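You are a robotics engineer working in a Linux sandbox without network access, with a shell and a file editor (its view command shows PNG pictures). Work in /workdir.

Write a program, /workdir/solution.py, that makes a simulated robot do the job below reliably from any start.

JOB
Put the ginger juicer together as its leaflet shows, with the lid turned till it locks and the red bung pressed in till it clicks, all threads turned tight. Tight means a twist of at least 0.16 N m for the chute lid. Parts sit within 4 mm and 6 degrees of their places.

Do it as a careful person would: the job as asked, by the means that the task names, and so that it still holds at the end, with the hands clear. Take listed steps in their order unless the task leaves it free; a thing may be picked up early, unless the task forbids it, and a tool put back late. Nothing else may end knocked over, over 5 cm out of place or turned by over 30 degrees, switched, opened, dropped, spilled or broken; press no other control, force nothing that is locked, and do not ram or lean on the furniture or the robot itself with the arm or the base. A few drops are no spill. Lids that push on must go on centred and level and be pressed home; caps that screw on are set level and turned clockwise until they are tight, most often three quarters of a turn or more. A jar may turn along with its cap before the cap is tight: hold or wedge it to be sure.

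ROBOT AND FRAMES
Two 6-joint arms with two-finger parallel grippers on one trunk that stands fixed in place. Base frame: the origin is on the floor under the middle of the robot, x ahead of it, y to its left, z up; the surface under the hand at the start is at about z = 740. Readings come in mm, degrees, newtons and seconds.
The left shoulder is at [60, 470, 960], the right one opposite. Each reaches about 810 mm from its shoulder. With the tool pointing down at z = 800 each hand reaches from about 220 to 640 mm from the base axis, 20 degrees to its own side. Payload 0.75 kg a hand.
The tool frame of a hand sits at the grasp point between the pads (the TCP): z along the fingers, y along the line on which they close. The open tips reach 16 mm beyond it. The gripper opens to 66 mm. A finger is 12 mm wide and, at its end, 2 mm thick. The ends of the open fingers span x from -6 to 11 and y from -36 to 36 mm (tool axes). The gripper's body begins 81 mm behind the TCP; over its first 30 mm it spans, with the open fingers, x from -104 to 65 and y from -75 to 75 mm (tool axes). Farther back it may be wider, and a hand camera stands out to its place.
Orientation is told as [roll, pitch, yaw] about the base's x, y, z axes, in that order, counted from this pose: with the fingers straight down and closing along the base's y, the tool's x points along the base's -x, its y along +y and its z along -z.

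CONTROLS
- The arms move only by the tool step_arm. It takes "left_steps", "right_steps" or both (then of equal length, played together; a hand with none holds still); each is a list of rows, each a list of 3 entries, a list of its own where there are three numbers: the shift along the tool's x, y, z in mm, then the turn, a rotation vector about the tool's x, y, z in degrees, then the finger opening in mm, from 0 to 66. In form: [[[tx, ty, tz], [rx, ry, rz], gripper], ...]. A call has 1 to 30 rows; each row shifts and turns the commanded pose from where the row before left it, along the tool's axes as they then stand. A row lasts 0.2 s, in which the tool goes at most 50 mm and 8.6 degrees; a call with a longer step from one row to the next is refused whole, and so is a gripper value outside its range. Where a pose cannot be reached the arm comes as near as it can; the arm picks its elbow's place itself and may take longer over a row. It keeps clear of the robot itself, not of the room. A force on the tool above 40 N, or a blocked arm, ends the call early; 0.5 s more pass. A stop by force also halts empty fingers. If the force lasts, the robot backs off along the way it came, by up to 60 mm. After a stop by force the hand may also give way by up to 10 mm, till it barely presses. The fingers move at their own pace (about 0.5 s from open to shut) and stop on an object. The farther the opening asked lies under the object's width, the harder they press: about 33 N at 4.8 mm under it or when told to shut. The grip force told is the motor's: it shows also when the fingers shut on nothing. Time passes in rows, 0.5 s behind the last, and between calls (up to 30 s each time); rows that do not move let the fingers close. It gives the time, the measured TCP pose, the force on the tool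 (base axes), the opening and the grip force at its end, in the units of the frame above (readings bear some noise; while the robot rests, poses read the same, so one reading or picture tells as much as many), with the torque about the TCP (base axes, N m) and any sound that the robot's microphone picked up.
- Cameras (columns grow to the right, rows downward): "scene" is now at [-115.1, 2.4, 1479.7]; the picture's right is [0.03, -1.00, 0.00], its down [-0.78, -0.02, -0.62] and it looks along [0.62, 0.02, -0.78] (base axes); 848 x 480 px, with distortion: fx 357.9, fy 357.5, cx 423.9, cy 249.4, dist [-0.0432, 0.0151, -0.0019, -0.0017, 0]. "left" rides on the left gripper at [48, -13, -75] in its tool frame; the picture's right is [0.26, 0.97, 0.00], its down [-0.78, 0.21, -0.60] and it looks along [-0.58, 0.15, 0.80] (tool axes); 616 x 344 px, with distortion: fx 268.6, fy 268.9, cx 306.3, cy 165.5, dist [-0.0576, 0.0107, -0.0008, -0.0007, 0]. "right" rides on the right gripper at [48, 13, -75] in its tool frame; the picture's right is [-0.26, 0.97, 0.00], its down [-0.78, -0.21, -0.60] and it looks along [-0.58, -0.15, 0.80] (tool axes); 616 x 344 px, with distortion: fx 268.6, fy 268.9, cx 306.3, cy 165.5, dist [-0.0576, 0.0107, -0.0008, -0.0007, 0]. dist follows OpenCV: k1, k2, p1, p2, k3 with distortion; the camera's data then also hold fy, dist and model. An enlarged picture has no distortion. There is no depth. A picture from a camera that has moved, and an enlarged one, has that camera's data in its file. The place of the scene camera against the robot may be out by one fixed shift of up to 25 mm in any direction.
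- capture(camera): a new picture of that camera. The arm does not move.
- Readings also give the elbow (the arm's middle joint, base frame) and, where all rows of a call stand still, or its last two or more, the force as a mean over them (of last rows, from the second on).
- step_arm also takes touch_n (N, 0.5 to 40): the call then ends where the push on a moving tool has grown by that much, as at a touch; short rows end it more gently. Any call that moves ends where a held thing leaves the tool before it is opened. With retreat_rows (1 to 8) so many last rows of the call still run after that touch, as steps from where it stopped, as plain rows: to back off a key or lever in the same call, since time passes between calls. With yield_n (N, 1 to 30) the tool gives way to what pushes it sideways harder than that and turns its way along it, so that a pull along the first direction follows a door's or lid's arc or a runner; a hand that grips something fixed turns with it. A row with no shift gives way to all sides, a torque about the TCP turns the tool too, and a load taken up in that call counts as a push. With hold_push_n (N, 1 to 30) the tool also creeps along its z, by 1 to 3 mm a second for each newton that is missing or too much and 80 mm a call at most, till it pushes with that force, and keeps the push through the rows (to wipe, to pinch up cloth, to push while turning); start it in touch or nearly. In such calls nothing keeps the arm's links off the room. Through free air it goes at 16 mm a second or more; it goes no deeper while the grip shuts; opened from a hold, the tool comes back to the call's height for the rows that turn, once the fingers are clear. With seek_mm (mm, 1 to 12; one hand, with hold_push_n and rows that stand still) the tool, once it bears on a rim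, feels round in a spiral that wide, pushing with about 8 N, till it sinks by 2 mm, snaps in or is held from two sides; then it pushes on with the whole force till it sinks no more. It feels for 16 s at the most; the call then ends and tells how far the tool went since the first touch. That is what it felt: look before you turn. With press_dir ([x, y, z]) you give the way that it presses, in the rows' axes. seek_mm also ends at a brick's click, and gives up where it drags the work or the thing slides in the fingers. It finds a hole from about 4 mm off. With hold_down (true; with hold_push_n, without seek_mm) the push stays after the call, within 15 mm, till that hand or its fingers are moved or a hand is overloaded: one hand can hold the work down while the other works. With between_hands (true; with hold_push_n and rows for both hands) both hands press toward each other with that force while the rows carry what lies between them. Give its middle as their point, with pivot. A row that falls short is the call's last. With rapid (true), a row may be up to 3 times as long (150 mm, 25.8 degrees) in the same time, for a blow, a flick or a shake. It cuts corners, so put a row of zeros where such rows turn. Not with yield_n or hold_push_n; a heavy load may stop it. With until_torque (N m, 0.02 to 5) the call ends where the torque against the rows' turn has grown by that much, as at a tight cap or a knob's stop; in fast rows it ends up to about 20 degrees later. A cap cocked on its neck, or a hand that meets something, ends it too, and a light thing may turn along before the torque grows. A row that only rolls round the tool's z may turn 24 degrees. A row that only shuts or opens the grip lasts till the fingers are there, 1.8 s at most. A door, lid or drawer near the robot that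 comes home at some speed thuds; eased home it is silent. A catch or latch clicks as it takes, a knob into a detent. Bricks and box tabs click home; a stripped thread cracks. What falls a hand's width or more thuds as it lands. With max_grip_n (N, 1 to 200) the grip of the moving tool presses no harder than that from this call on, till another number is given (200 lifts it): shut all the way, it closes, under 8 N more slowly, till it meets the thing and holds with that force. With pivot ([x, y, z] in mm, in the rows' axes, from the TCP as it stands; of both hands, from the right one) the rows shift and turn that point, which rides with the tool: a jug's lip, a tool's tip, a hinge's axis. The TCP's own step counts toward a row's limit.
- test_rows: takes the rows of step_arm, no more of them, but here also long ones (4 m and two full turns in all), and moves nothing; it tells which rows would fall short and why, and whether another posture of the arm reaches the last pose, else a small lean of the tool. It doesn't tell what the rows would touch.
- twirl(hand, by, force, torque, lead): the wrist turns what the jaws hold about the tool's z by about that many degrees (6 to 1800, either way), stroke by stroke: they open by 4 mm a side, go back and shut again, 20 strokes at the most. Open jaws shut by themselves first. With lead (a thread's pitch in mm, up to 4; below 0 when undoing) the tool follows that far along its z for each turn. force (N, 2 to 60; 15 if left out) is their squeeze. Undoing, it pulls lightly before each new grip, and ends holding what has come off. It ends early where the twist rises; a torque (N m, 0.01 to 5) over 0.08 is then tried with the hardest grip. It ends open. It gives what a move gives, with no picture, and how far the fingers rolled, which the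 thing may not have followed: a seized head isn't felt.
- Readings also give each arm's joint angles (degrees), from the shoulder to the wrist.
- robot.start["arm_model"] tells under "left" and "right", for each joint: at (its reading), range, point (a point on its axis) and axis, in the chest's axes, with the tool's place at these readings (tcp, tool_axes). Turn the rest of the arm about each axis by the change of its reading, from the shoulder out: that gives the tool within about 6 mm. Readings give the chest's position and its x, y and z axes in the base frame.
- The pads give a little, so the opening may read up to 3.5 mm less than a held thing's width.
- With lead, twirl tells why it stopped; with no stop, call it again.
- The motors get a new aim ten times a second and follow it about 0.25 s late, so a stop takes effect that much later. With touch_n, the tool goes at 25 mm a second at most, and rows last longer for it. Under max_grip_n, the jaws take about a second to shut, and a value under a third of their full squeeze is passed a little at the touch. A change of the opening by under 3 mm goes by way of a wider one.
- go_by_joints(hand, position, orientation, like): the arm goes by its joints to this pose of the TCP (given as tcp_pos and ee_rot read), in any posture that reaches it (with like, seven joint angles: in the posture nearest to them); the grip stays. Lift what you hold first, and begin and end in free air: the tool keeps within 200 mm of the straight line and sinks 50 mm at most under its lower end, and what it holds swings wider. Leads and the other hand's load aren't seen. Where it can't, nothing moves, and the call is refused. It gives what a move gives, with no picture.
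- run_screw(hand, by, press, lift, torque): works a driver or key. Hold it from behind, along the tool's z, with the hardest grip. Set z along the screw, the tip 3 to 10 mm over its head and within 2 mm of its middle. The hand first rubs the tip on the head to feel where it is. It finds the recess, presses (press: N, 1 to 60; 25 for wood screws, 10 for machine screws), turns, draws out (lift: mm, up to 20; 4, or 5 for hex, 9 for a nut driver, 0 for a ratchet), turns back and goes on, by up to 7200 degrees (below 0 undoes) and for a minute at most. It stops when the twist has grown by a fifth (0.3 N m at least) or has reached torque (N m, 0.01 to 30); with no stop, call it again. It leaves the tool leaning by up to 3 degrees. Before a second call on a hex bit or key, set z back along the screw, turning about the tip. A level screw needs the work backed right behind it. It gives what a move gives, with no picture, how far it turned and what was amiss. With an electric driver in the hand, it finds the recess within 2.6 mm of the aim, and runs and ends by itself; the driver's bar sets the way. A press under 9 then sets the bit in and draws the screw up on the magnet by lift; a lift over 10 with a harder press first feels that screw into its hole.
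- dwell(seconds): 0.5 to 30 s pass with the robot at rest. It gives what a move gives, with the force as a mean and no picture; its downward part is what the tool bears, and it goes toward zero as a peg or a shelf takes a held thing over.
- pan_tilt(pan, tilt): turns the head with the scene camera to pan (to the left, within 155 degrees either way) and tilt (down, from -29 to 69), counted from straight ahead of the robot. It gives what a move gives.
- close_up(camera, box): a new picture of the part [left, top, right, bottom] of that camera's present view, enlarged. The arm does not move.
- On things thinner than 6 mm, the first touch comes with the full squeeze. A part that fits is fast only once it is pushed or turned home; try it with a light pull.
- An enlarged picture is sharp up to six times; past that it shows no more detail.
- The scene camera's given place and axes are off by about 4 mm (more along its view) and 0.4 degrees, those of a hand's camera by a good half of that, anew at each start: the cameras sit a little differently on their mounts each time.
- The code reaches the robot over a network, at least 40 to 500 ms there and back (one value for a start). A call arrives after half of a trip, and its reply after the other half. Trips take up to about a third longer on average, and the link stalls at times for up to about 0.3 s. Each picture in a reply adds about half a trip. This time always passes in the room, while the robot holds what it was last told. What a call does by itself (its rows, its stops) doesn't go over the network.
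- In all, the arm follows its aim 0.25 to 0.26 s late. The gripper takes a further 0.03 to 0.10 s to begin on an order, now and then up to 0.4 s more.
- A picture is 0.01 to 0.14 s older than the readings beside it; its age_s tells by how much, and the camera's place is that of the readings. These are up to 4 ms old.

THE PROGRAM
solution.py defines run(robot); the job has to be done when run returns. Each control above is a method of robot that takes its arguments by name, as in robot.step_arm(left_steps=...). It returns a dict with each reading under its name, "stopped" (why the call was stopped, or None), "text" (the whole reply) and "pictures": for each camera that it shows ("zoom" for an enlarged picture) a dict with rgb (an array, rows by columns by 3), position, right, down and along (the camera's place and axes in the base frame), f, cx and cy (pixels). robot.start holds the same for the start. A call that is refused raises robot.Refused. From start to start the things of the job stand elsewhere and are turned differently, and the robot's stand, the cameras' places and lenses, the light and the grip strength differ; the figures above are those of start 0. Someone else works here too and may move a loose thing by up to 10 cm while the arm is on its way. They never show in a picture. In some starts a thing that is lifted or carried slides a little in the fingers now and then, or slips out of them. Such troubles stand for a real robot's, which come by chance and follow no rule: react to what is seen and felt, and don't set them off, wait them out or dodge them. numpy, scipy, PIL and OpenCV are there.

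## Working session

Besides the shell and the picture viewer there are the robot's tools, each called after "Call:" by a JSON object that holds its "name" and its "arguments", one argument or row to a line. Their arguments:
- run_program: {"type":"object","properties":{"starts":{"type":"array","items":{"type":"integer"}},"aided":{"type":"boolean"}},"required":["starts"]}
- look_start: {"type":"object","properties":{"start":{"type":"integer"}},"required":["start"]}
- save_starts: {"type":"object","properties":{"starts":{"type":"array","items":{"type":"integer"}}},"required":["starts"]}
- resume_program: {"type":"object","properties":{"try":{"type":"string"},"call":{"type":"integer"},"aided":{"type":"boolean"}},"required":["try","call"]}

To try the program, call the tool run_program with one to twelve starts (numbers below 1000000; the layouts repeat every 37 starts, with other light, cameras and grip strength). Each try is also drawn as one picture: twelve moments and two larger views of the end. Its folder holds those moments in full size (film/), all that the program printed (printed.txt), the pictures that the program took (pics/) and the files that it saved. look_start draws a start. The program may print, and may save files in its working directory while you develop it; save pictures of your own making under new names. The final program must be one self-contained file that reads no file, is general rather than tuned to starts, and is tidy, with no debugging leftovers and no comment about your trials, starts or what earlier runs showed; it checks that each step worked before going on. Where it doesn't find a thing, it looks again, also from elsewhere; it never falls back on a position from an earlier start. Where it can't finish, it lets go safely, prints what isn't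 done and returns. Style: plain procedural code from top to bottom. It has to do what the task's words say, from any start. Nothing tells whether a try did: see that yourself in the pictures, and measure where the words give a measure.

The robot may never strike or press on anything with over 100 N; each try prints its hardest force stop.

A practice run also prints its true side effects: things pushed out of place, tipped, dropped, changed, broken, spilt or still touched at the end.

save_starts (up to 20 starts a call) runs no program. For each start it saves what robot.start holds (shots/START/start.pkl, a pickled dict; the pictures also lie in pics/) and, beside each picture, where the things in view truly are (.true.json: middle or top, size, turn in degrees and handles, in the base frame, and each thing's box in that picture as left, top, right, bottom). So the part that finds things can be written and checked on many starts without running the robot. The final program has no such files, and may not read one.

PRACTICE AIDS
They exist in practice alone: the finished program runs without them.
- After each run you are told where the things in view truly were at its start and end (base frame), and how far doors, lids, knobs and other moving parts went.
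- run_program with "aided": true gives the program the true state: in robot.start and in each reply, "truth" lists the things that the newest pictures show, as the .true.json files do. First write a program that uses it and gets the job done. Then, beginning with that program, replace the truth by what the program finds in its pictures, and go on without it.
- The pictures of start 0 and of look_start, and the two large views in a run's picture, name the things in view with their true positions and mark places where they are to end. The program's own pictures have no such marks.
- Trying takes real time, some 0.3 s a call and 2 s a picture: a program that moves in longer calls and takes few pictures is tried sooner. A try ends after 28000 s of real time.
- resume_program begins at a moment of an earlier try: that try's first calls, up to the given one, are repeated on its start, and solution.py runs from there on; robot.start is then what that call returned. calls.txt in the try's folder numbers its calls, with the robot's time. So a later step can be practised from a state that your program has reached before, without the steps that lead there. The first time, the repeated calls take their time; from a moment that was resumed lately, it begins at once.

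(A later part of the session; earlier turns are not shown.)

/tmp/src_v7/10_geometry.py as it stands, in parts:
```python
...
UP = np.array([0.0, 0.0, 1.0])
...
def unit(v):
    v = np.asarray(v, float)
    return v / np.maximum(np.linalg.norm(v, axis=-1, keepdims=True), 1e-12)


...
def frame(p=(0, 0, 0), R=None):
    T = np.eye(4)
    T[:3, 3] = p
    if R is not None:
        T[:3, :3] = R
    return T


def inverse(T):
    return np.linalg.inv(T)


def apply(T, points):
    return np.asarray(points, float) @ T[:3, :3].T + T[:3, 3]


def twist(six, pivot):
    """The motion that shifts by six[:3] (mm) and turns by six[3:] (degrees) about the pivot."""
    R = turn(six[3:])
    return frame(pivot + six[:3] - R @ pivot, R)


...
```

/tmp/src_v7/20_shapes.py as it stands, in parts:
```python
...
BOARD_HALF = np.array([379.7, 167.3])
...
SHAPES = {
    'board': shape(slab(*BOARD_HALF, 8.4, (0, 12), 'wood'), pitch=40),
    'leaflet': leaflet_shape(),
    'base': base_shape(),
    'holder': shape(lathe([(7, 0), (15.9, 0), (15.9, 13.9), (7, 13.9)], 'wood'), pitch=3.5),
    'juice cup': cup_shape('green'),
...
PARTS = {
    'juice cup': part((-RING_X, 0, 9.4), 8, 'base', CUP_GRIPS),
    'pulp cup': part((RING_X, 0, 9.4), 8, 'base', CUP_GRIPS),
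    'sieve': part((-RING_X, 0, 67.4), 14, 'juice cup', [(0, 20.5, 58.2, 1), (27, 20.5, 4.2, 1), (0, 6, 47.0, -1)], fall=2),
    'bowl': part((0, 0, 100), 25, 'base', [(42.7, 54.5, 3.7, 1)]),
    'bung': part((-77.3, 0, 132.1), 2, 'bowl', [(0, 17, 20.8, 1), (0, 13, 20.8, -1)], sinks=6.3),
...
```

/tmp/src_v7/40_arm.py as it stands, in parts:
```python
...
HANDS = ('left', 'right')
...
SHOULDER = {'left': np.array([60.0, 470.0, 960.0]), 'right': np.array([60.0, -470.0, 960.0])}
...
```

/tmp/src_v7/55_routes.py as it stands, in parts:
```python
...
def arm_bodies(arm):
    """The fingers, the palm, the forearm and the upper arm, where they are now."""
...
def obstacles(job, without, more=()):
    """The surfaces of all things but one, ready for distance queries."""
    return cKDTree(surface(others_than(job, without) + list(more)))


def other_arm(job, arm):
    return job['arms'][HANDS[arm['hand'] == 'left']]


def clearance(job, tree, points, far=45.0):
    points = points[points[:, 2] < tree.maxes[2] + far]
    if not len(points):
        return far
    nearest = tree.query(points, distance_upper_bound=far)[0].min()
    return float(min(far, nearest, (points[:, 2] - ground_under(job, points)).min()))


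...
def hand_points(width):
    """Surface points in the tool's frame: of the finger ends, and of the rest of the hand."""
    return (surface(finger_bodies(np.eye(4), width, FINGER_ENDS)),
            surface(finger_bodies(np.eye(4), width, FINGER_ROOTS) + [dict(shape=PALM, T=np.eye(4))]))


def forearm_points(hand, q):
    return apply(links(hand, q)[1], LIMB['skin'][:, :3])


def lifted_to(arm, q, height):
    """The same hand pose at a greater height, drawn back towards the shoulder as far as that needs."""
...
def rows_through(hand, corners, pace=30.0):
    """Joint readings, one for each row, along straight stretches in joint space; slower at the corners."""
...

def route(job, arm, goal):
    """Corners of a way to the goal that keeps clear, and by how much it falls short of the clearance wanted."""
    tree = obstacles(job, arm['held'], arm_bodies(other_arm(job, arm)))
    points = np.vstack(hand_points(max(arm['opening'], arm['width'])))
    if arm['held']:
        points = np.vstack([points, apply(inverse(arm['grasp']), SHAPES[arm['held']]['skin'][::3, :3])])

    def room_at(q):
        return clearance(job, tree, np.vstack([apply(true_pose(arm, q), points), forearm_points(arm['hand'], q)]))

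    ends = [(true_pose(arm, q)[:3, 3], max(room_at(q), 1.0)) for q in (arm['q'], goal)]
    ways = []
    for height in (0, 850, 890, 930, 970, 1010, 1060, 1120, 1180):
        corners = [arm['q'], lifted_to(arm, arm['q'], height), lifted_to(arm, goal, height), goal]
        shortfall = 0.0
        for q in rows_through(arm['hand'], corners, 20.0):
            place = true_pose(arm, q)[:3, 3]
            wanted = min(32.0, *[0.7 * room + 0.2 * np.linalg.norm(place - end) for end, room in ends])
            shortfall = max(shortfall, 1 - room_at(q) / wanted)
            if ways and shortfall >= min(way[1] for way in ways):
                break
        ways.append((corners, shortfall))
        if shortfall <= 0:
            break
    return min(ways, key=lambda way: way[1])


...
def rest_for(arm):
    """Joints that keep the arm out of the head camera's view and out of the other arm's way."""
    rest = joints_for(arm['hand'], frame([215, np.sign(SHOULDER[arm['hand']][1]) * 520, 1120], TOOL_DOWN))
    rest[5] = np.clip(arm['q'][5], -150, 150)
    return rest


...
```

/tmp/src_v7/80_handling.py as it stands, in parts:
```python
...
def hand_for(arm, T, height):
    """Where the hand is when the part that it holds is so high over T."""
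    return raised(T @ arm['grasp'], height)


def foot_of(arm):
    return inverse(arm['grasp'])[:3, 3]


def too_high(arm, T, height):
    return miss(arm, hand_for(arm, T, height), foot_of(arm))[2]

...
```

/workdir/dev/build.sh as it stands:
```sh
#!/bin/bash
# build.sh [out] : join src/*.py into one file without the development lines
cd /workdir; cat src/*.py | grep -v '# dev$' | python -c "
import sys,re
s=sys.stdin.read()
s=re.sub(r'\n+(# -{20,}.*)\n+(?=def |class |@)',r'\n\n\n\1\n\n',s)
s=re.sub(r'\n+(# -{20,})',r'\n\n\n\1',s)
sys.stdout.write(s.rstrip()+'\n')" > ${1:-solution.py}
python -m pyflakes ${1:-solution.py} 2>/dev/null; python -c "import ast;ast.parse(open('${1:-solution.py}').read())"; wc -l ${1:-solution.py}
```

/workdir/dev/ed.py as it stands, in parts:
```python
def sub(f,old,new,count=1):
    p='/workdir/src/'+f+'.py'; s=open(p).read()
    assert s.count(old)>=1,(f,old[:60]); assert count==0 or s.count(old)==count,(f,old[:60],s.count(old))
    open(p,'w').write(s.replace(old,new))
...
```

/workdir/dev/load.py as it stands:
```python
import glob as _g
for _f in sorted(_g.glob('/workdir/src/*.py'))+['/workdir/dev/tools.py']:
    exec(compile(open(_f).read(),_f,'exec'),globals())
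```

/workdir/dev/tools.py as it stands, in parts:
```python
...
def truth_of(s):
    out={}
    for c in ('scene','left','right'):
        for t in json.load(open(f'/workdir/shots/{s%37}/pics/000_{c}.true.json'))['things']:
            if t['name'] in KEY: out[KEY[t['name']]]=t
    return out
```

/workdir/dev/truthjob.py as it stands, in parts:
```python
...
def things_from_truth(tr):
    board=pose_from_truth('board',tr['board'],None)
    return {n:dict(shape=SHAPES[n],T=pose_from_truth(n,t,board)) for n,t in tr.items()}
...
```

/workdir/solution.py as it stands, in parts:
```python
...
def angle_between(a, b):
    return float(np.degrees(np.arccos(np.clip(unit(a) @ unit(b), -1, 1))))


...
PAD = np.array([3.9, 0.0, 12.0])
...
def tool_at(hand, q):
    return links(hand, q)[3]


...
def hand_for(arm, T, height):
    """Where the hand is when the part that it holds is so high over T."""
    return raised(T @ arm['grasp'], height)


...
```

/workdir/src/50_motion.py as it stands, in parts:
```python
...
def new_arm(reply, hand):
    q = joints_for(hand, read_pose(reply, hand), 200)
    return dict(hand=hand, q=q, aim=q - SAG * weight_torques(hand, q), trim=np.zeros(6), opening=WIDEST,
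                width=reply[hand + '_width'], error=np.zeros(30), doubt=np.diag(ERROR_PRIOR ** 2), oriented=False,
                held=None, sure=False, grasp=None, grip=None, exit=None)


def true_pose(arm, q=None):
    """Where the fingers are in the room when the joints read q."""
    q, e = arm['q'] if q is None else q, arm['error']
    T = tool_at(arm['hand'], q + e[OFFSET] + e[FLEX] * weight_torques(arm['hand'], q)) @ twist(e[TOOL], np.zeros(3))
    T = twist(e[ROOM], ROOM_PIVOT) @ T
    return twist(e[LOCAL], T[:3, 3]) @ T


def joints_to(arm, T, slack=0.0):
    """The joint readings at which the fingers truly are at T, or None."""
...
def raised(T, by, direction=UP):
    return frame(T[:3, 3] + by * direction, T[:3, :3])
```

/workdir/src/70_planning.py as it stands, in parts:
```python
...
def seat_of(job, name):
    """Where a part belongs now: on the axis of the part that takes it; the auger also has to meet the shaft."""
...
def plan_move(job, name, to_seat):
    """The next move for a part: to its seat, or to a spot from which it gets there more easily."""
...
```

```bash
cd /workdir; cat dev/truthjob.py dev/plan_fast.py dev/devlib.py | head -150; ls shots | wc -l
```

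```text
OFFS={'base':[0,-2.5,0],'bowl':[1,-9.5,0]}
def pose_from_truth(n,t,board):
    S=SHAPES[n]; R=about_z(t['yaw']); c=np.array(t['centre'],float); h=S['skin'][:,2].max()
    if t['tilt']>45:
        R=about_z(t['yaw'])@about_y(90) if LIE==0 else about_z(t['yaw']+LIE)@about_y(t['tilt'])
    elif t['tilt']>0:
        l=apply(inverse(board),c)[:2]; k=np.argmax(np.abs(l)-BOARD_HALF); out=board[:3,k]*np.sign(l[k])
        R=turn(np.cross(UP,out)*t['tilt'])@R
    else: return frame(np.r_[c[:2],t['foot_top_z'][0]]+R@np.array(OFFS.get(n,[0,0,0.])),R)
    return frame(c+R@(np.array(OFFS.get(n,[0,0,0.]))-[0,0,h/2]),R)
LIE=0
def things_from_truth(tr):
    board=pose_from_truth('board',tr['board'],None)
    return {n:dict(shape=SHAPES[n],T=pose_from_truth(n,t,board)) for n,t in tr.items()}
def report_look(*a): pass
exec(open('/workdir/dev/load.py').read()); exec(open('/workdir/dev/truthjob.py').read())
import sys
for s in map(int,sys.argv[1:]):
    st=pickle.load(open(f'/workdir/shots/{s}/start.pkl','rb')); tr=truth_of(s)
    job=dict(things=things_from_truth(tr),mounted=[],arms={h:new_arm(st,h) for h in HANDS})
    job['things'].setdefault('leaflet',dict(shape=SHAPES['leaflet'],T=frame([max(job['things']['board']['T'][0,3]+240,680),job['things']['board']['T'][1,3]+30,740])))
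    out=''
    for h,a in job['arms'].items():
        a['q']=rest_for(a)
        if s<3:
            calibrate_camera(a,st); t=time.time()
            places=np.vstack([surface([job['things'][n]])[::60]+8*UP for n in ['base']+loose_parts(job)])
            w,q,sh=vantage(job,a,places); print(len(places),round(w),q.round(),true_pose(a,q)[:3,3].round(),round(time.time()-t,1))
    for n in PARTS:
        if n=='cage':
            c,a,w=plan_pinch(job,34.2,51.3); out+=f" pinch {c:.1f} {a and a['hand'][0]} {w}"
        if n=='hopper':
            try: a,t,a0,a1=plan_strokes(job); out+=f" strokes {a['hand'][0]} {t} {a0-a1:.0f}"
            except Trouble: out+=' NOSTROKES'
        job['things'][n]=dict(shape=SHAPES[n],T=seat_of(job,n)); job['mounted'].append(n)
    print(s,job['things']['base']['T'][:2,3].round(),round(tr['base']['yaw']),out,flush=True)
import numpy as np, pickle, time
from scipy.spatial.transform import Rotation as Rot
R0=np.diag([-1.,1,-1])
def read_pose(r,h):
    T=np.eye(4); T[:3,:3]=Rot.from_euler('xyz',r[h+'_ee_rot'],degrees=True).as_matrix()@R0; T[:3,3]=r[h+'_tcp_pos']; return T
def rpy(R): return Rot.from_matrix(R@R0.T).as_euler('xyz',degrees=True)
def pose(p,yaw=0,tilt=0,roll=0):
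    T=np.eye(4); T[:3,:3]=Rot.from_euler('ZY',[yaw,-tilt],degrees=True).as_matrix()@R0@Rot.from_euler('z',roll,degrees=True).as_matrix(); T[:3,3]=p; return T
def rows(A,B,w,mm=40,deg=7):
    rv=Rot.from_matrix(A[:3,:3].T@B[:3,:3]).as_rotvec()
    n=int(max(1,np.ceil(np.linalg.norm(B[:3,3]-A[:3,3])/mm),np.ceil(np.degrees(np.linalg.norm(rv))/deg)))
    out=[]
    for i in range(n):
        R=A[:3,:3]@Rot.from_rotvec(rv*i/n).as_matrix()
        out.append([(R.T@(B[:3,3]-A[:3,3])/n).tolist(),np.degrees(rv/n).tolist(),w])
    return out
class Log:
    def __init__(s,robot): s.r=robot; s.log=[('start',{},s.strip(robot.start))]; s.start=robot.start; s.Refused=robot.Refused
    def strip(s,r): return {k:({c:{a:b for a,b in p.items() if a!='rgb'} for c,p in v.items()} if k=='pictures' else v) for k,v in r.items() if k not in('scene','left','right','zoom')}
    def __getattr__(s,n):
        def f(**k):
            t=time.time(); r=getattr(s.r,n)(**k); d=s.strip(r); d['wall']=time.time()-t; s.log.append((n,k,d)); return r
        return f
    def save(s): pickle.dump(s.log,open('log.pkl','wb'))
37
```

```bash
cd /tmp/w; export OMP_NUM_THREADS=1 OPENBLAS_NUM_THREADS=1; cat /workdir/dev/plan_all.py; cat > carries.py <<'E'
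import sys
exec(open('/workdir/dev/load.py').read()); exec(open('/workdir/dev/truthjob.py').read())
def say(*a): pass
out=[]
for s in map(int,sys.argv[2:]):
    st=pickle.load(open(f'/workdir/shots/{s}/start.pkl','rb')); tr=truth_of(s)
    job=dict(things=things_from_truth(tr),mounted=[],arms={h:new_arm(st,h) for h in HANDS},tried=collections.defaultdict(list),brought=collections.defaultdict(list))
    job['things'].setdefault('leaflet',dict(shape=SHAPES['leaflet'],T=frame([max(job['things']['board']['T'][0,3]+240,680),job['things']['board']['T'][1,3]+30,740])))
    for a in job['arms'].values(): a['q']=rest_for(a)
    for n in PARTS:
        for k in range(3):
            if n not in job['things']: break
            m=plan_move(job,n,True)
            if m['cost']==np.inf: break
            arm=m['arm']; T0=job['things'][n]['T']
            goalT=(seat_of(job,n) if m['spot'] is None else m['spot']); entry=PARTS[n]['entry'] if m['spot'] is None else 0
            q0=next((q for r in(30,20,12) for q in [joints_to(arm,raised(T0@m['grasp'],r),4)] if q is not None),None)
            q1=next((q for r in(20,13,7) for q in [joints_to(arm,raised(goalT@m['release'],entry+r),4)] if q is not None),None)
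            if q0 is not None and q1 is not None:
                out.append(dict(start=s,name=n,hand=arm['hand'],grasp=m['grasp'],grip=m['grip'],q0=q0,q1=q1,relay=m['spot'] is not None,things={k:t['T'].copy() for k,t in job['things'].items()}))
            job['things'][n]['T']=goalT@m['release']@inverse(m['grasp'])
            if m['spot'] is None: break
        job['things'][n]=dict(shape=SHAPES[n],T=seat_of(job,n)); job['mounted'].append(n)
    print(s,len(out),flush=True)
pickle.dump(out,open(sys.argv[1],'wb'))
E
(timeout 560 python carries.py carA.pkl $(seq 0 2 36) > carA.txt 2>&1 &) ; timeout 560 python carries.py carB.pkl $(seq 1 2 36) > carB.txt 2>&1; sleep 15; tail -2 carA.txt carB.txt
```

```text
exec(open('/workdir/dev/load.py').read()); exec(open('/workdir/dev/truthjob.py').read())
import sys
for s in map(int,sys.argv[1:]):
    st=pickle.load(open(f'/workdir/shots/{s}/start.pkl','rb')); tr=truth_of(s)
    job=dict(things=things_from_truth(tr),mounted=[],relayed=[],arms={h:new_arm(st,h) for h in HANDS})
    f=f'/tmp/things{s}.pkl'
    if os.path.exists(f): job['things']={n:dict(shape=SHAPES[n],T=T) for n,T in pickle.load(open(f,'rb')).items()}
    job['things'].setdefault('leaflet',dict(shape=SHAPES['leaflet'],T=frame([max(job['things']['board']['T'][0,3]+240,680),job['things']['board']['T'][1,3]+30,740])))
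    for h,a in job['arms'].items(): a['q']=rest_for(a)
    out=[]; t=time.time()
    for n in PARTS:
        if n in job['things']:
          for k in range(4):
            try: m=plan_move(job,n)
            except Trouble: out.append(n[:4]+':FAIL'); break
            g=m['grasp']; tilt=np.degrees(np.arctan2(g[2,0],-g[2,2]))
            out.append(f"{n[:4]}:{m['arm']['hand'][0]}{tilt:.0f}{'p' if m['grip'][0] else ''}{'' if m['spot'] is None else '>' if m['spot'][2,2]>.9 else '>>'}={m['cost']:.1f}")
            if m['spot'] is None: break
            job['things'][n]['T']=m['spot']; job['relayed'].append(n)
        job['things'][n]=dict(shape=SHAPES[n],T=seat_of(job,n)); job['mounted'].append(n)
    out=[o for o in out if 'FAIL' in o or float(o.split('=')[1])>4.4 or '>>' in o]
    print(s,job['things']['base']['T'][:2,3].round(),round(tr['base']['yaw']),' '.join(out),round(time.time()-t),flush=True)tail: option used in invalid context -- 2
```

```bash
cd /tmp/w; export OMP_NUM_THREADS=1 OPENBLAS_NUM_THREADS=1; tail -n 2 carA.txt; tail -n 2 carB.txt; ls car?.pkl; cat > edge.py <<'E'
import sys
exec(open('/workdir/dev/load.py').read()); exec(open('/workdir/dev/truthjob.py').read())
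np.set_printoptions(precision=0,suppress=True,linewidth=200)
C=pickle.load(open('carA.pkl','rb'))+pickle.load(open('carB.pkl','rb'))
res=[]
for c in C:
    st=pickle.load(open(f"/workdir/shots/{c['start']}/start.pkl",'rb')) if c['start']!=globals().get('last') else st; last=c['start']
    job=dict(things={k:dict(shape=SHAPES[k],T=T) for k,T in c['things'].items()},arms={h:new_arm(st,h) for h in HANDS})
    for a in job['arms'].values(): a['q']=rest_for(a)
    arm=job['arms'][c['hand']]; arm.update(q=c['q0'],held=c['name'],grasp=c['grasp'],grip=c['grip'],opening=0.,width=c['grip'][2])
    t=time.time(); corners,short=route(job,arm,c['q1']); t=time.time()-t
    P=np.array([apply(true_pose(arm,q)@inverse(c['grasp']),SHAPES[c['name']]['middle']) for q in rows_through(c['hand'],corners)])
    B=job['things']['board']['T']; L=apply(inverse(B),P); s=np.sign(B[0,1]); d=L[:,1]*s+BOARD_HALF[1]
    h=P[:,2]-770; scale=25+0.35*h
    risk=np.where(d+30>0,0.5*np.exp(-(d+30)/scale),1-0.5*np.exp((d+30)/scale))
    res.append((c['start'],c['name'],c['hand'][0],c['relay'],len(P),d[0],d.min(),d[-1],h.max(),risk.mean(),short,t))
res.sort(key=lambda r:-r[9])
for r in res[:40]: print(*[round(x,2) if isinstance(x,float) else x for x in r])
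print(len(res),'mean risk',np.mean([r[9] for r in res]),'rows',np.mean([r[4] for r in res]),'relays',sum(r[3] for r in res),'closer than start',sum(r[6]<min(r[5],r[7])-10 for r in res),'time',np.mean([r[-1] for r in res]))
print('relay d',np.array(sorted(r[7] for r in res if r[3])))
print('start d',np.percentile([r[5] for r in res],[5,10,25,50,75]))
E
python edge.py
```

```text
32 229
34 242
33 218
35 231
carB.pklTraceback (most recent call last):
  File "/tmp/w/edge.py", line 4, in <module>
    C=pickle.load(open('carA.pkl','rb'))+pickle.load(open('carB.pkl','rb'))
                  ~~~~^^^^^^^^^^^^^^^^^
FileNotFoundError: [Errno 2] No such file or directory: 'carA.pkl'
```

```bash
cd /tmp/w; export OMP_NUM_THREADS=1 OPENBLAS_NUM_THREADS=1; sleep 20; ls car?.pkl; tail -n 2 carA.txt; timeout 500 python edge.py
```

```text
carA.pkl
carB.pkl
34 242
36 255
2 pusher r False 37 8.26 -48.89 245.41 318.08 0.26 0.0 0.49
19 pulp cup r False 45 9.2 -39.47 227.76 379.56 0.26 0.14 1.56
15 pusher l False 28 5.92 -16.61 243.76 319.27 0.25 0.0 0.54
18 pusher l False 26 30.45 -4.03 197.13 316.76 0.22 0.0 0.53
5 pusher l False 31 7.64 -12.57 304.81 318.08 0.21 0.0 0.5
28 juice cup l False 38 42.14 -18.82 227.81 378.33 0.21 0.09 1.12
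12 pusher r False 35 61.01 -19.28 227.81 318.08 0.21 0.0 0.46
0 pulp cup r False 36 144.22 -9.93 63.86 378.33 0.21 0.01 1.44
32 pusher r False 40 30.22 -4.44 227.8 334.52 0.21 0.0 1.09
9 pusher l False 26 30.77 4.76 226.8 318.08 0.21 0.0 0.53
18 hopper l False 31 1.98 -0.7 197.13 270.56 0.2 0.0 0.35
9 juice cup l False 39 42.13 -17.28 226.84 378.33 0.2 0.25 1.33
7 auger l False 35 -16.01 -17.75 227.85 222.63 0.2 0.0 0.42
10 auger l False 26 -15.35 -17.74 227.79 214.14 0.2 0.0 0.31
0 hopper l False 25 25.07 11.26 162.76 271.82 0.2 0.0 0.45
32 auger l False 36 -18.77 -20.71 227.85 211.9 0.19 0.0 0.38
8 pusher l False 27 31.4 13.11 244.81 318.08 0.19 0.0 0.48
3 auger l False 35 -18.43 -20.7 273.61 235.51 0.19 0.0 0.45
35 pusher l False 26 31.05 30.0 228.9 316.22 0.18 0.0 0.47
19 pusher l False 26 31.09 30.0 227.8 316.38 0.18 0.0 0.57
28 cage l False 37 99.62 26.22 227.79 382.71 0.17 0.01 0.73
10 pusher l False 26 38.52 38.3 227.8 316.76 0.17 0.0 0.56
11 pusher l False 31 31.78 21.89 276.7 318.08 0.17 0.0 0.72
25 hopper l False 24 28.78 27.75 182.33 269.35 0.17 0.0 0.51
3 pusher l False 33 31.78 21.89 273.65 318.08 0.17 0.0 0.66
16 juice cup l False 36 43.36 18.99 227.85 378.37 0.17 0.23 1.12
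24 hopper r False 31 17.12 15.12 257.84 271.76 0.17 0.0 0.85
24 pusher r False 37 44.09 16.39 257.84 318.08 0.17 0.0 0.46
2 auger l True 21 -22.39 -22.49 29.96 69.25 0.16 0.0 0.08
20 pulp cup r False 37 20.22 16.29 209.93 323.5 0.16 0.02 1.05
11 pulp cup l False 40 32.75 -2.19 249.39 258.33 0.16 0.02 1.38
12 strainer r False 23 13.19 5.94 227.81 208.86 0.16 0.0 0.44
11 hopper l False 28 25.16 17.02 276.7 271.76 0.16 0.0 0.8
18 bowl l False 62 48.33 40.49 205.89 260.54 0.16 0.0 1.39
2 hopper r False 30 25.12 23.55 245.41 271.76 0.16 0.0 0.79
23 sieve l False 64 142.39 59.59 253.41 393.11 0.16 0.01 2.16
8 hopper l False 26 31.46 21.54 244.81 271.76 0.16 0.0 0.52
24 auger r False 23 8.29 7.67 257.78 211.36 0.16 0.0 0.47
25 pulp cup r False 40 138.29 38.13 83.62 320.76 0.16 0.07 2.34
29 auger l False 32 31.68 29.41 208.08 261.36 0.16 0.0 0.62
486 mean risk 0.08380976536695035 rows 29.15843621399177 relays 81 closer than start 98 time 0.6536683427944104
relay d [ 30.  30.  30.  30.  30.  30.  30.  30.  30.  30.  30.  30.  30.  30.  30.  30.  30.  30.  30.  30.  30.  30.  30.  30.  30.  30.  30.  30.  30.  30.  30.  30.  30.  30.  30.  30.  30.  30.  30.
  30.  30.  42.  42.  42.  42.  42.  42.  42.  42.  42.  42.  42.  42.  42.  42.  42.  47.  48.  48.  53.  53.  54.  54.  55.  55.  64.  66.  66.  66.  78.  90.  90. 102. 102. 114. 114. 114. 114.
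 114. 126. 126.]
start d [ 17.  28.  42.  91. 171.]
```

```bash
cd /tmp/w; export OMP_NUM_THREADS=1 OPENBLAS_NUM_THREADS=1; cat > fam.py <<'E'
import sys
exec(open('/workdir/dev/load.py').read()); exec(open('/workdir/dev/truthjob.py').read())
C=pickle.load(open(sys.argv[1],'rb'))[::2]
res=[]
for c in C:
    st=pickle.load(open(f"/workdir/shots/{c['start']}/start.pkl",'rb')) if c['start']!=globals().get('last') else st; last=c['start']
    job=dict(things={k:dict(shape=SHAPES[k],T=T) for k,T in c['things'].items()},arms={h:new_arm(st,h) for h in HANDS})
    for a in job['arms'].values(): a['q']=rest_for(a)
    arm=job['arms'][c['hand']]; arm.update(q=c['q0'],held=c['name'],grasp=c['grasp'],grip=c['grip'],opening=0.,width=c['grip'][2])
    goal=c['q1']; B=job['things']['board']['T']; inward=B[:3,1]*np.sign(B[0,1])
    tree = obstacles(job, arm['held'], arm_bodies(other_arm(job, arm)))
    points = np.vstack(hand_points(max(arm['opening'], arm['width'])))
    points = np.vstack([points, apply(inverse(arm['grasp']), SHAPES[arm['held']]['skin'][::3, :3])])
    def room_at(q): return clearance(job, tree, np.vstack([apply(true_pose(arm, q), points), forearm_points(arm['hand'], q)]))
    ends = [(true_pose(arm, q)[:3, 3], max(room_at(q), 1.0)) for q in (arm['q'], goal)]
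    def short(corners,bound):
        s=0
        for q in rows_through(arm['hand'], corners, 20.0):
            place = true_pose(arm, q)[:3, 3]
            wanted = min(32.0, *[0.7 * room + 0.2 * np.linalg.norm(place - end) for end, room in ends])
            s = max(s, 1 - room_at(q) / wanted)
            if s>bound: break
        return s
    def risks(corners):
        P=np.array([apply(true_pose(arm,q)@inverse(c['grasp']),SHAPES[c['name']]['middle']) for q in rows_through(c['hand'],corners)])
        d=(P-B[:3,3])@inward+BOARD_HALF[1]+30; scale=25+0.35*(P[:,2]-770)
        edge=np.where(d>0,0.5*np.exp(-d/scale),1-0.5*np.exp(d/scale))
        near=0.25*np.exp(-(np.linalg.norm((P-job['things']['base']['T'][:3,3])[:,:2],axis=1)/130)**2)
        return edge.sum(),near.sum(),len(P)
    corners0,s0=route(job,arm,goal); row={'now':risks(corners0)}
    h0=max(true_pose(arm,corners0[1])[2,3],true_pose(arm,corners0[2])[2,3])
    q0=arm['q']; top=corners0[2]
    def cand(key,corners):
        if short(corners,s0+0.01)<=s0+0.01: row[key]=risks(corners)
    for share in (0.25,0.5,0.75,1.0):
        mid=lifted_to(arm,q0+share*(goal-q0),h0)
        cand(('slant',share),[q0,mid,top,goal])
        for low in (850,890,930):
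            if low<h0-20: cand(('step',share,low),[q0,lifted_to(arm,q0,low),mid,top,goal])
    res.append((c['start'],c['name'],s0,row))
pickle.dump(res,open(sys.argv[2],'wb'))
E
(timeout 560 python fam.py carA.pkl famA.pkl > famA.txt 2>&1 &) ; timeout 560 python fam.py carB.pkl famB.pkl > famB.txt 2>&1; sleep 10; cat famA.txt famB.txt; ls fam?.pkl
```

```text
famB.pkl
```

```bash
cd /tmp/w; sleep 15; ls fam?.pkl; python - <<'E'
import pickle,numpy as np,itertools
R=pickle.load(open('famA.pkl','rb'))+pickle.load(open('famB.pkl','rb'))
keys=sorted({k for r in R for k in r[3] if k!='now'})
def ev(ks):
    out=[min([r[3]['now']]+[r[3][k] for k in ks if k in r[3]],key=lambda v:v[0]+v[1]) for r in R]
    return np.mean(out,axis=0).round(2)
print(len(R),'now',ev([]))
for k in keys: print(k,sum(k in r[3] for r in R),ev([k]))
print('slant',ev([k for k in keys if k[0]=='slant']))
print('all',ev(keys))
best=sorted(((ev(ks)[:2].sum(),ks) for ks in itertools.combinations(keys,3)))[:3]
for b in best: print(b,ev(b[1]))
E
```

```text
famA.pkl
famB.pkl
244 now [ 2.5   2.33 29.15]
('slant', 0.25) 223 [ 1.85  2.39 26.92]
('slant', 0.5) 175 [ 1.69  2.44 26.7 ]
('slant', 0.75) 104 [ 1.92  2.44 27.46]
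('slant', 1.0) 37 [ 2.31  2.33 28.32]
('step', 0.25, 850) 214 [ 2.01  2.4  28.87]
('step', 0.25, 890) 203 [ 2.15  2.38 28.96]
('step', 0.25, 930) 185 [ 2.28  2.36 29.11]
('step', 0.5, 850) 178 [ 1.8   2.46 28.16]
('step', 0.5, 890) 187 [ 1.92  2.45 28.4 ]
('step', 0.5, 930) 176 [ 2.1   2.42 28.74]
('step', 0.75, 850) 112 [ 1.92  2.47 28.23]
('step', 0.75, 890) 139 [ 1.91  2.5  28.39]
('step', 0.75, 930) 157 [ 2.04  2.48 28.63]
('step', 1.0, 850) 35 [ 2.28  2.34 28.55]
('step', 1.0, 890) 55 [ 2.22  2.36 28.36]
('step', 1.0, 930) 85 [ 2.13  2.35 28.09]
slant [ 1.43  2.48 25.55]
all [ 1.35  2.48 25.49]
(np.float64(3.95), (('slant', 0.25), ('slant', 0.5), ('slant', 1.0))) [ 1.5   2.45 25.7 ]
(np.float64(3.95), (('slant', 0.25), ('slant', 0.5), ('step', 1.0, 850))) [ 1.5   2.45 25.98]
(np.float64(3.96), (('slant', 0.25), ('slant', 0.5), ('step', 1.0, 930))) [ 1.51  2.45 26.04]
```

```bash
cd /workdir; export OMP_NUM_THREADS=1 OPENBLAS_NUM_THREADS=1; diff -r src /tmp/src_v7 && echo src-is-v7; python - <<'E'
exec(open('/workdir/dev/ed.py').read())
sub('src/55_routes.py','''def route(job, arm, goal):
    """Corners of a way to the goal that keeps clear, and by how much it falls short of the clearance wanted."""
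''','''def ways_to(job, arm, goal):
    """Corners of the ways to the goal that are worth a try, each with what speaks against it.

    A part is carried low, and one from the board's front rises on a steep slant, away from the table's edge.
    """
    here, there = (true_pose(arm, q)[:3, 3] for q in (arm['q'], goal))
    board = job['things']['board']['T']
    at_front = arm['held'] and np.sign(board[0, 1]) * apply(inverse(board), here)[1] < 150 - BOARD_HALF[1]
    for step, height in enumerate((0, 850, 890, 930, 970, 1010, 1060, 1120, 1180)):
        for slant in (1.0, 0.5, 0.0) if at_front and height > here[2] + 60 else (0.0,):
            share = min(slant * (height - here[2]) / (1 + np.linalg.norm((there - here)[:2])), slant / 2)
            corners = [arm['q'], lifted_to(arm, arm['q'] + share * (goal - arm['q']), height), lifted_to(arm, goal, height), goal]
            yield corners, 0.03 * (step + 1 - slant) * bool(arm['held'])


def route(job, arm, goal):
    """Corners of a way to the goal that keeps clear, and by how much it falls short of the clearance wanted."""
''')
sub('src/55_routes.py','''    ways = []
    for height in (0, 850, 890, 930, 970, 1010, 1060, 1120, 1180):
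        corners = [arm['q'], lifted_to(arm, arm['q'], height), lifted_to(arm, goal, height), goal]
        shortfall = 0.0
        for q in rows_through(arm['hand'], corners, 20.0):
            place = true_pose(arm, q)[:3, 3]
            wanted = min(32.0, *[0.7 * room + 0.2 * np.linalg.norm(place - end) for end, room in ends])
            shortfall = max(shortfall, 1 - room_at(q) / wanted)
            if ways and shortfall >= min(way[1] for way in ways):
                break
        ways.append((corners, shortfall))
        if shortfall <= 0:
            break
    return min(ways, key=lambda way: way[1])
''','''    best, least = None, np.inf
    for corners, drawback in ways_to(job, arm, goal):
        if drawback >= least:
            break
        shortfall = 0.0
        for q in rows_through(arm['hand'], corners, 20.0):
            place = true_pose(arm, q)[:3, 3]
            wanted = min(32.0, *[0.7 * room + 0.2 * np.linalg.norm(place - end) for end, room in ends])
            shortfall = max(shortfall, 1 - room_at(q) / wanted)
            if shortfall + drawback >= least:
                break
        else:
            best, least = (corners, shortfall), shortfall + drawback
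    return best
''')
sub('src/80_handling.py','''    """Where the hand is when the part that it holds is so high over T."""
    return raised(T @ arm['grasp'], height)
''','''    """Where the hand is when the part that it holds is so high over T.

    At the end of its reach the arm leans the part a little; the cups and the sieve settle by themselves.
    """
    foot = T[:3, 3] + height * UP
    axis = np.cross(UP, unit((SHOULDER[arm['hand']] - foot) * [1, 1, 0]))
    leans = np.arange(0, 6.1 if arm['held'] in ('juice cup', 'pulp cup', 'sieve') else 1.1, 0.5)
    tools = [twist(np.r_[0, 0, 0, lean * axis], foot) @ raised(T @ arm['grasp'], height) for lean in leans]
    return next((tool for tool in tools if joints_to(arm, tool, 1) is not None), tools[0])
''')
E
cd /tmp/w; timeout 560 python edge.py
```

```text
src-is-v7
2 pusher r False 37 8.26 -48.89 245.41 318.08 0.26 0.0 0.42
19 pulp cup r False 45 9.2 -39.47 227.76 379.56 0.26 0.14 1.64
15 pusher l False 28 5.92 -16.61 243.76 319.27 0.25 0.0 0.91
18 pusher l False 26 30.45 -4.03 197.13 316.76 0.22 0.0 0.59
5 pusher l False 31 7.64 -12.57 304.81 318.08 0.21 0.0 0.51
28 juice cup l False 38 42.14 -18.82 227.81 378.33 0.21 0.09 1.19
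12 pusher r False 35 61.01 -19.28 227.81 318.08 0.21 0.0 0.72
0 pulp cup r False 36 144.22 -9.93 63.86 378.33 0.21 0.01 1.42
32 pusher r False 40 30.22 -4.44 227.8 334.52 0.21 0.0 1.07
9 pusher l False 26 30.77 4.76 226.8 318.08 0.21 0.0 0.88
18 hopper l False 31 1.98 -0.7 197.13 270.56 0.2 0.0 0.42
9 juice cup l False 39 42.13 -17.28 226.84 378.33 0.2 0.25 1.41
7 auger l False 35 -16.01 -17.75 227.85 222.63 0.2 0.0 0.41
10 auger l False 26 -15.35 -17.74 227.79 214.14 0.2 0.0 0.32
0 hopper l False 25 25.07 11.26 162.76 271.82 0.2 0.0 0.41
32 auger l False 36 -18.77 -20.71 227.85 211.9 0.19 0.0 0.39
8 pusher l False 27 31.4 13.11 244.81 318.08 0.19 0.0 0.51
3 auger l False 35 -18.43 -20.7 273.61 235.51 0.19 0.0 0.46
35 pusher l False 26 31.05 30.0 228.9 316.22 0.18 0.0 0.45
19 pusher l False 26 31.09 30.0 227.8 316.38 0.18 0.0 0.55
28 cage l False 37 99.62 26.22 227.79 382.71 0.17 0.01 0.73
10 pusher l False 26 38.52 38.3 227.8 316.76 0.17 0.0 0.59
11 pusher l False 31 31.78 21.89 276.7 318.08 0.17 0.0 0.77
25 hopper l False 24 28.78 27.75 182.33 269.35 0.17 0.0 0.7
3 pusher l False 33 31.78 21.89 273.65 318.08 0.17 0.0 1.04
16 juice cup l False 36 43.36 18.99 227.85 378.37 0.17 0.23 1.14
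24 hopper r False 31 17.12 15.12 257.84 271.76 0.17 0.0 0.81
24 pusher r False 37 44.09 16.39 257.84 318.08 0.17 0.0 0.49
2 auger l True 21 -22.39 -22.49 29.96 69.25 0.16 0.0 0.07
20 pulp cup r False 37 20.22 16.29 209.93 323.5 0.16 0.02 1.26
11 pulp cup l False 40 32.75 -2.19 249.39 258.33 0.16 0.02 2.27
12 strainer r False 23 13.19 5.94 227.81 208.86 0.16 0.0 0.46
11 hopper l False 28 25.16 17.02 276.7 271.76 0.16 0.0 0.72
18 bowl l False 62 48.33 40.49 205.89 260.54 0.16 0.0 1.55
2 hopper r False 30 25.12 23.55 245.41 271.76 0.16 0.0 0.68
23 sieve l False 64 142.39 59.59 253.41 393.11 0.16 0.01 1.79
8 hopper l False 26 31.46 21.54 244.81 271.76 0.16 0.0 0.56
24 auger r False 23 8.29 7.67 257.78 211.36 0.16 0.0 0.54
25 pulp cup r False 40 138.29 38.13 83.62 320.76 0.16 0.07 1.99
29 auger l False 32 31.68 29.41 208.08 261.36 0.16 0.0 0.57
486 mean risk 0.08380976536695035 rows 29.15843621399177 relays 81 closer than start 98 time 0.6816451421980996
relay d [ 30.  30.  30.  30.  30.  30.  30.  30.  30.  30.  30.  30.  30.  30.  30.  30.  30.  30.  30.  30.  30.  30.  30.  30.  30.  30.  30.  30.  30.  30.  30.  30.  30.  30.  30.  30.  30.  30.  30.
  30.  30.  42.  42.  42.  42.  42.  42.  42.  42.  42.  42.  42.  42.  42.  42.  42.  47.  48.  48.  53.  53.  54.  54.  55.  55.  64.  66.  66.  66.  78.  90.  90. 102. 102. 114. 114. 114. 114.
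 114. 126. 126.]
start d [ 17.  28.  42.  91. 171.]
Traceback (most recent call last):
  File "<stdin>", line 2, in <module>
  File "<string>", line 2, in sub
FileNotFoundError: [Errno 2] No such file or directory: '/workdir/src/src/55_routes.py.py'
```

```bash
cd /workdir; export OMP_NUM_THREADS=1 OPENBLAS_NUM_THREADS=1; cat dev/ed.py; python - <<'E'
exec(open('/workdir/dev/ed.py').read())
sub('55_routes','''def route(job, arm, goal):
    """Corners of a way to the goal that keeps clear, and by how much it falls short of the clearance wanted."""
''','''def ways_to(job, arm, goal):
    """Corners of the ways to the goal that are worth a try, each with what speaks against it.

    A part is carried low, and one from the board's front rises on a steep slant, away from the table's edge.
    """
    here, there = (true_pose(arm, q)[:3, 3] for q in (arm['q'], goal))
    board = job['things']['board']['T']
    at_front = arm['held'] and np.sign(board[0, 1]) * apply(inverse(board), here)[1] < 150 - BOARD_HALF[1]
    for step, height in enumerate((0, 850, 890, 930, 970, 1010, 1060, 1120, 1180)):
        for slant in (1.0, 0.5, 0.0) if at_front and height > here[2] + 60 else (0.0,):
            share = min(slant * (height - here[2]) / (1 + np.linalg.norm((there - here)[:2])), slant / 2)
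            corners = [arm['q'], lifted_to(arm, arm['q'] + share * (goal - arm['q']), height), lifted_to(arm, goal, height), goal]
            yield corners, 0.03 * (step + 1 - slant) * bool(arm['held'])


def route(job, arm, goal):
    """Corners of a way to the goal that keeps clear, and by how much it falls short of the clearance wanted."""
''')
sub('55_routes','''    ways = []
    for height in (0, 850, 890, 930, 970, 1010, 1060, 1120, 1180):
        corners = [arm['q'], lifted_to(arm, arm['q'], height), lifted_to(arm, goal, height), goal]
        shortfall = 0.0
        for q in rows_through(arm['hand'], corners, 20.0):
            place = true_pose(arm, q)[:3, 3]
            wanted = min(32.0, *[0.7 * room + 0.2 * np.linalg.norm(place - end) for end, room in ends])
            shortfall = max(shortfall, 1 - room_at(q) / wanted)
            if ways and shortfall >= min(way[1] for way in ways):
                break
        ways.append((corners, shortfall))
        if shortfall <= 0:
            break
    return min(ways, key=lambda way: way[1])
''','''    best, least = None, np.inf
    for corners, drawback in ways_to(job, arm, goal):
        if drawback >= least:
            break
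        shortfall = 0.0
        for q in rows_through(arm['hand'], corners, 20.0):
            place = true_pose(arm, q)[:3, 3]
            wanted = min(32.0, *[0.7 * room + 0.2 * np.linalg.norm(place - end) for end, room in ends])
            shortfall = max(shortfall, 1 - room_at(q) / wanted)
            if shortfall + drawback >= least:
                break
        else:
            best, least = (corners, shortfall), shortfall + drawback
    return best
''')
sub('80_handling','''    """Where the hand is when the part that it holds is so high over T."""
    return raised(T @ arm['grasp'], height)
''','''    """Where the hand is when the part that it holds is so high over T.

    At the end of its reach the arm leans the part a little; the cups and the sieve settle by themselves.
    """
    foot = T[:3, 3] + height * UP
    axis = np.cross(UP, unit((SHOULDER[arm['hand']] - foot) * [1, 1, 0]))
    leans = np.arange(0, 6.1 if arm['held'] in ('juice cup', 'pulp cup', 'sieve') else 1.1, 0.5)
    tools = [twist(np.r_[0, 0, 0, lean * axis], foot) @ raised(T @ arm['grasp'], height) for lean in leans]
    return next((tool for tool in tools if joints_to(arm, tool, 1) is not None), tools[0])
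''')
E
diff -rq src /tmp/src_v7; cd /tmp/w; timeout 560 python edge.py | cut -c1-150 | grep -v "^ *[0-9.]* *[0-9.]*\.  "
```

```text
def sub(f,old,new,count=1):
    p='/workdir/src/'+f+'.py'; s=open(p).read()
    assert s.count(old)>=1,(f,old[:60]); assert count==0 or s.count(old)==count,(f,old[:60],s.count(old))
    open(p,'w').write(s.replace(old,new))
def cut(f,start,end,new=''):
    p='/workdir/src/'+f+'.py'; s=open(p).read(); i=s.index(start); j=s.index(end,i+1) if end else len(s)
    open(p,'w').write(s[:i]+new+s[j:])
Files src/55_routes.py and /tmp/src_v7/55_routes.py differ
Files src/80_handling.py and /tmp/src_v7/80_handling.py differ
10 auger l False 26 -15.35 -17.74 227.79 214.14 0.2 0.0 0.47
2 auger l True 21 -22.39 -22.49 29.96 69.25 0.16 0.0 0.07
0 pulp cup r False 34 145.23 34.35 63.86 258.33 0.15 0.04 2.11
18 pusher l False 23 33.54 33.54 197.13 316.76 0.15 0.0 1.93
28 juice cup l False 35 45.18 45.18 227.81 378.33 0.15 0.09 2.35
35 strainer l False 27 17.91 16.44 228.9 207.63 0.14 0.0 0.69
32 pusher r False 30 32.73 32.73 227.8 319.86 0.14 0.0 1.88
0 sieve r True 21 12.57 12.28 30.0 62.67 0.14 0.0 0.11
27 sieve l True 25 18.89 18.79 30.02 61.88 0.14 0.0 0.12
15 pusher l False 24 10.86 10.86 243.76 319.27 0.14 0.0 0.94
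18 bowl l False 54 48.49 44.44 205.89 216.37 0.14 0.0 1.47
29 sieve r True 18 15.45 15.27 29.97 62.25 0.13 0.0 0.1
9 pusher l False 23 34.23 34.23 226.8 318.08 0.13 0.0 0.85
24 cage l False 37 35.15 32.39 257.84 264.03 0.13 0.0 0.81
31 cage l False 32 24.12 22.3 227.8 218.36 0.13 0.0 0.66
32 pusher r True 36 372.33 6.16 30.0 279.47 0.13 0.0 0.5
3 pusher r True 42 23.47 23.47 30.0 101.74 0.13 0.0 0.31
0 pusher l False 22 115.53 89.29 162.76 316.76 0.13 0.0 0.6
15 pulp cup r True 37 164.71 52.87 125.99 378.33 0.12 0.17 1.02
2 pusher r False 30 13.42 13.42 245.41 318.08 0.12 0.0 0.68
6 sieve r True 20 16.49 16.3 29.98 61.88 0.12 0.0 0.16
8 pusher l False 23 34.58 34.58 244.81 318.08 0.12 0.0 0.87
7 bung r True 26 53.66 29.96 29.96 104.43 0.12 0.0 0.24
2 hopper r False 27 27.43 27.43 245.41 271.76 0.12 0.0 1.45
7 hopper l False 24 44.18 44.18 227.8 271.76 0.12 0.0 0.96
0 cage l False 22 36.25 34.13 162.76 199.38 0.12 0.0 0.43
5 bung r True 23 53.24 30.04 30.04 104.43 0.12 0.0 0.15
0 hopper l False 22 29.2 29.2 162.76 272.33 0.12 0.0 0.77
35 pusher l False 23 34.79 34.79 228.9 315.68 0.11 0.0 0.8
29 hopper l False 22 40.44 40.44 208.12 273.08 0.11 0.0 1.11
10 pusher l False 23 41.98 41.98 227.8 316.78 0.11 0.0 0.95
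18 bung l False 23 30.79 30.04 235.81 186.67 0.11 0.0 0.74
30 hopper l False 27 71.54 69.38 226.83 269.33 0.11 0.0 1.74
8 bung l False 24 30.7 29.96 250.18 186.06 0.11 0.0 0.7
25 hopper l False 22 32.4 32.4 182.33 269.45 0.11 0.0 0.94
19 pusher l False 23 35.21 35.21 227.8 314.44 0.11 0.0 0.9
12 pusher r False 27 66.56 66.56 227.81 318.08 0.1 0.0 0.72
34 bung r True 30 54.78 30.04 30.04 104.43 0.1 0.0 0.25
18 hopper l False 27 7.67 7.67 197.13 270.56 0.1 0.0 1.58
5 pusher l False 26 13.48 13.48 304.81 318.08 0.1 0.0 0.85
486 mean risk 0.05567661139571803 rows 26.18312757201646 relays 81 closer than start 41 time 0.9270637187447568
relay d [ 30.  30.  30.  30.  30.  30.  30.  30.  30.  30.  30.  30.  30.  30.  30.  30.  30.  30.  30.  30.  30.  30.  30.  30.  30.  30.  30.  30.  
 114. 126. 126.]
start d [ 20.  32.  45.  94. 171.]
```

```bash
cd /tmp/w; export OMP_NUM_THREADS=1 OPENBLAS_NUM_THREADS=1; cat > lean.py <<'E'
exec(open('/workdir/dev/load.py').read())
np.set_printoptions(precision=1,suppress=True,linewidth=200)
st=pickle.load(open('/workdir/shots/0/start.pkl','rb')); arm=new_arm(st,'right')
q=np.array([39.4,66.4,22.5,8.2,69.6,161.1]); tool=tool_at('right',q)
for extra in (0,2,4):
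    T=frame(apply(tool,PAD)+[0,25,-66]); d=unit((T[:3,3]-SHOULDER['right'])*[1,1,0])
    arm.update(held='pulp cup',grasp=inverse(T)@twist(np.r_[0,0,0,extra*np.cross(UP,d)],T[:3,3])@tool)
    for h in (0,11,28):
        H=hand_for(arm,T,h); P=H@inverse(arm['grasp'])
        print(extra,h,'plain',joints_to(arm,raised(T@arm['grasp'],h),5),'now',joints_to(arm,H,5),'lean',round(angle_between(P[:3,2],UP),1),'foot',P[:3,3]-T[:3,3])
E
python lean.py; cd /workdir; bash dev/build.sh; python dev/lint.py; wc -l solution.py; cp solution.py /tmp/solution_v8.py; rm -rf /tmp/src_v8; cp -r src /tmp/src_v8; diff /tmp/solution_v7.py solution.py | wc -l
```

```text
0 0 plain [ 39.4  66.4  22.5   8.2  69.6 161.1] now [ 39.4  64.5  26.4   8.4  67.1 160.7] lean 0.5 foot [ 0. -0. -0.]
0 11 plain [ 39.4  66.9  19.4   8.1  72.2 161.5] now [ 39.4  64.6  24.2   8.3  69.2 161. ] lean 0.5 foot [ 0.  0. 11.]
0 28 plain None now [ 39.4  63.1  24.    8.2  70.4 161.2] lean 1.0 foot [ 0.  0. 28.]
2 0 plain None now [ 39.4  64.5  26.4   8.4  67.1 160.7] lean 2.5 foot [ 0. -0.  0.]
2 11 plain None now [ 39.4  64.6  24.2   8.3  69.2 161. ] lean 2.5 foot [ 0. -0. 11.]
2 28 plain None now [ 39.4  63.1  24.    8.2  70.4 161.2] lean 3.0 foot [-0. -0. 28.]
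4 0 plain None now [ 39.4  64.5  26.4   8.4  67.1 160.7] lean 4.5 foot [ 0. -0.  0.]
4 11 plain None now [ 39.4  64.6  24.2   8.3  69.2 161. ] lean 4.5 foot [ 0.  0. 11.]
4 28 plain None now [ 39.4  63.1  24.    8.2  70.4 161.2] lean 5.0 foot [ 0. -0. 28.]
2456 solution.py
unused run
1181 # Brightness, redness and yellowness of each material against the board's wood (logarithms), and how much they vary.
1182 # Dark plastic may also show the sheen of the wood that it mirrors, or lie in deep shade.
2456 solution.py
51
```

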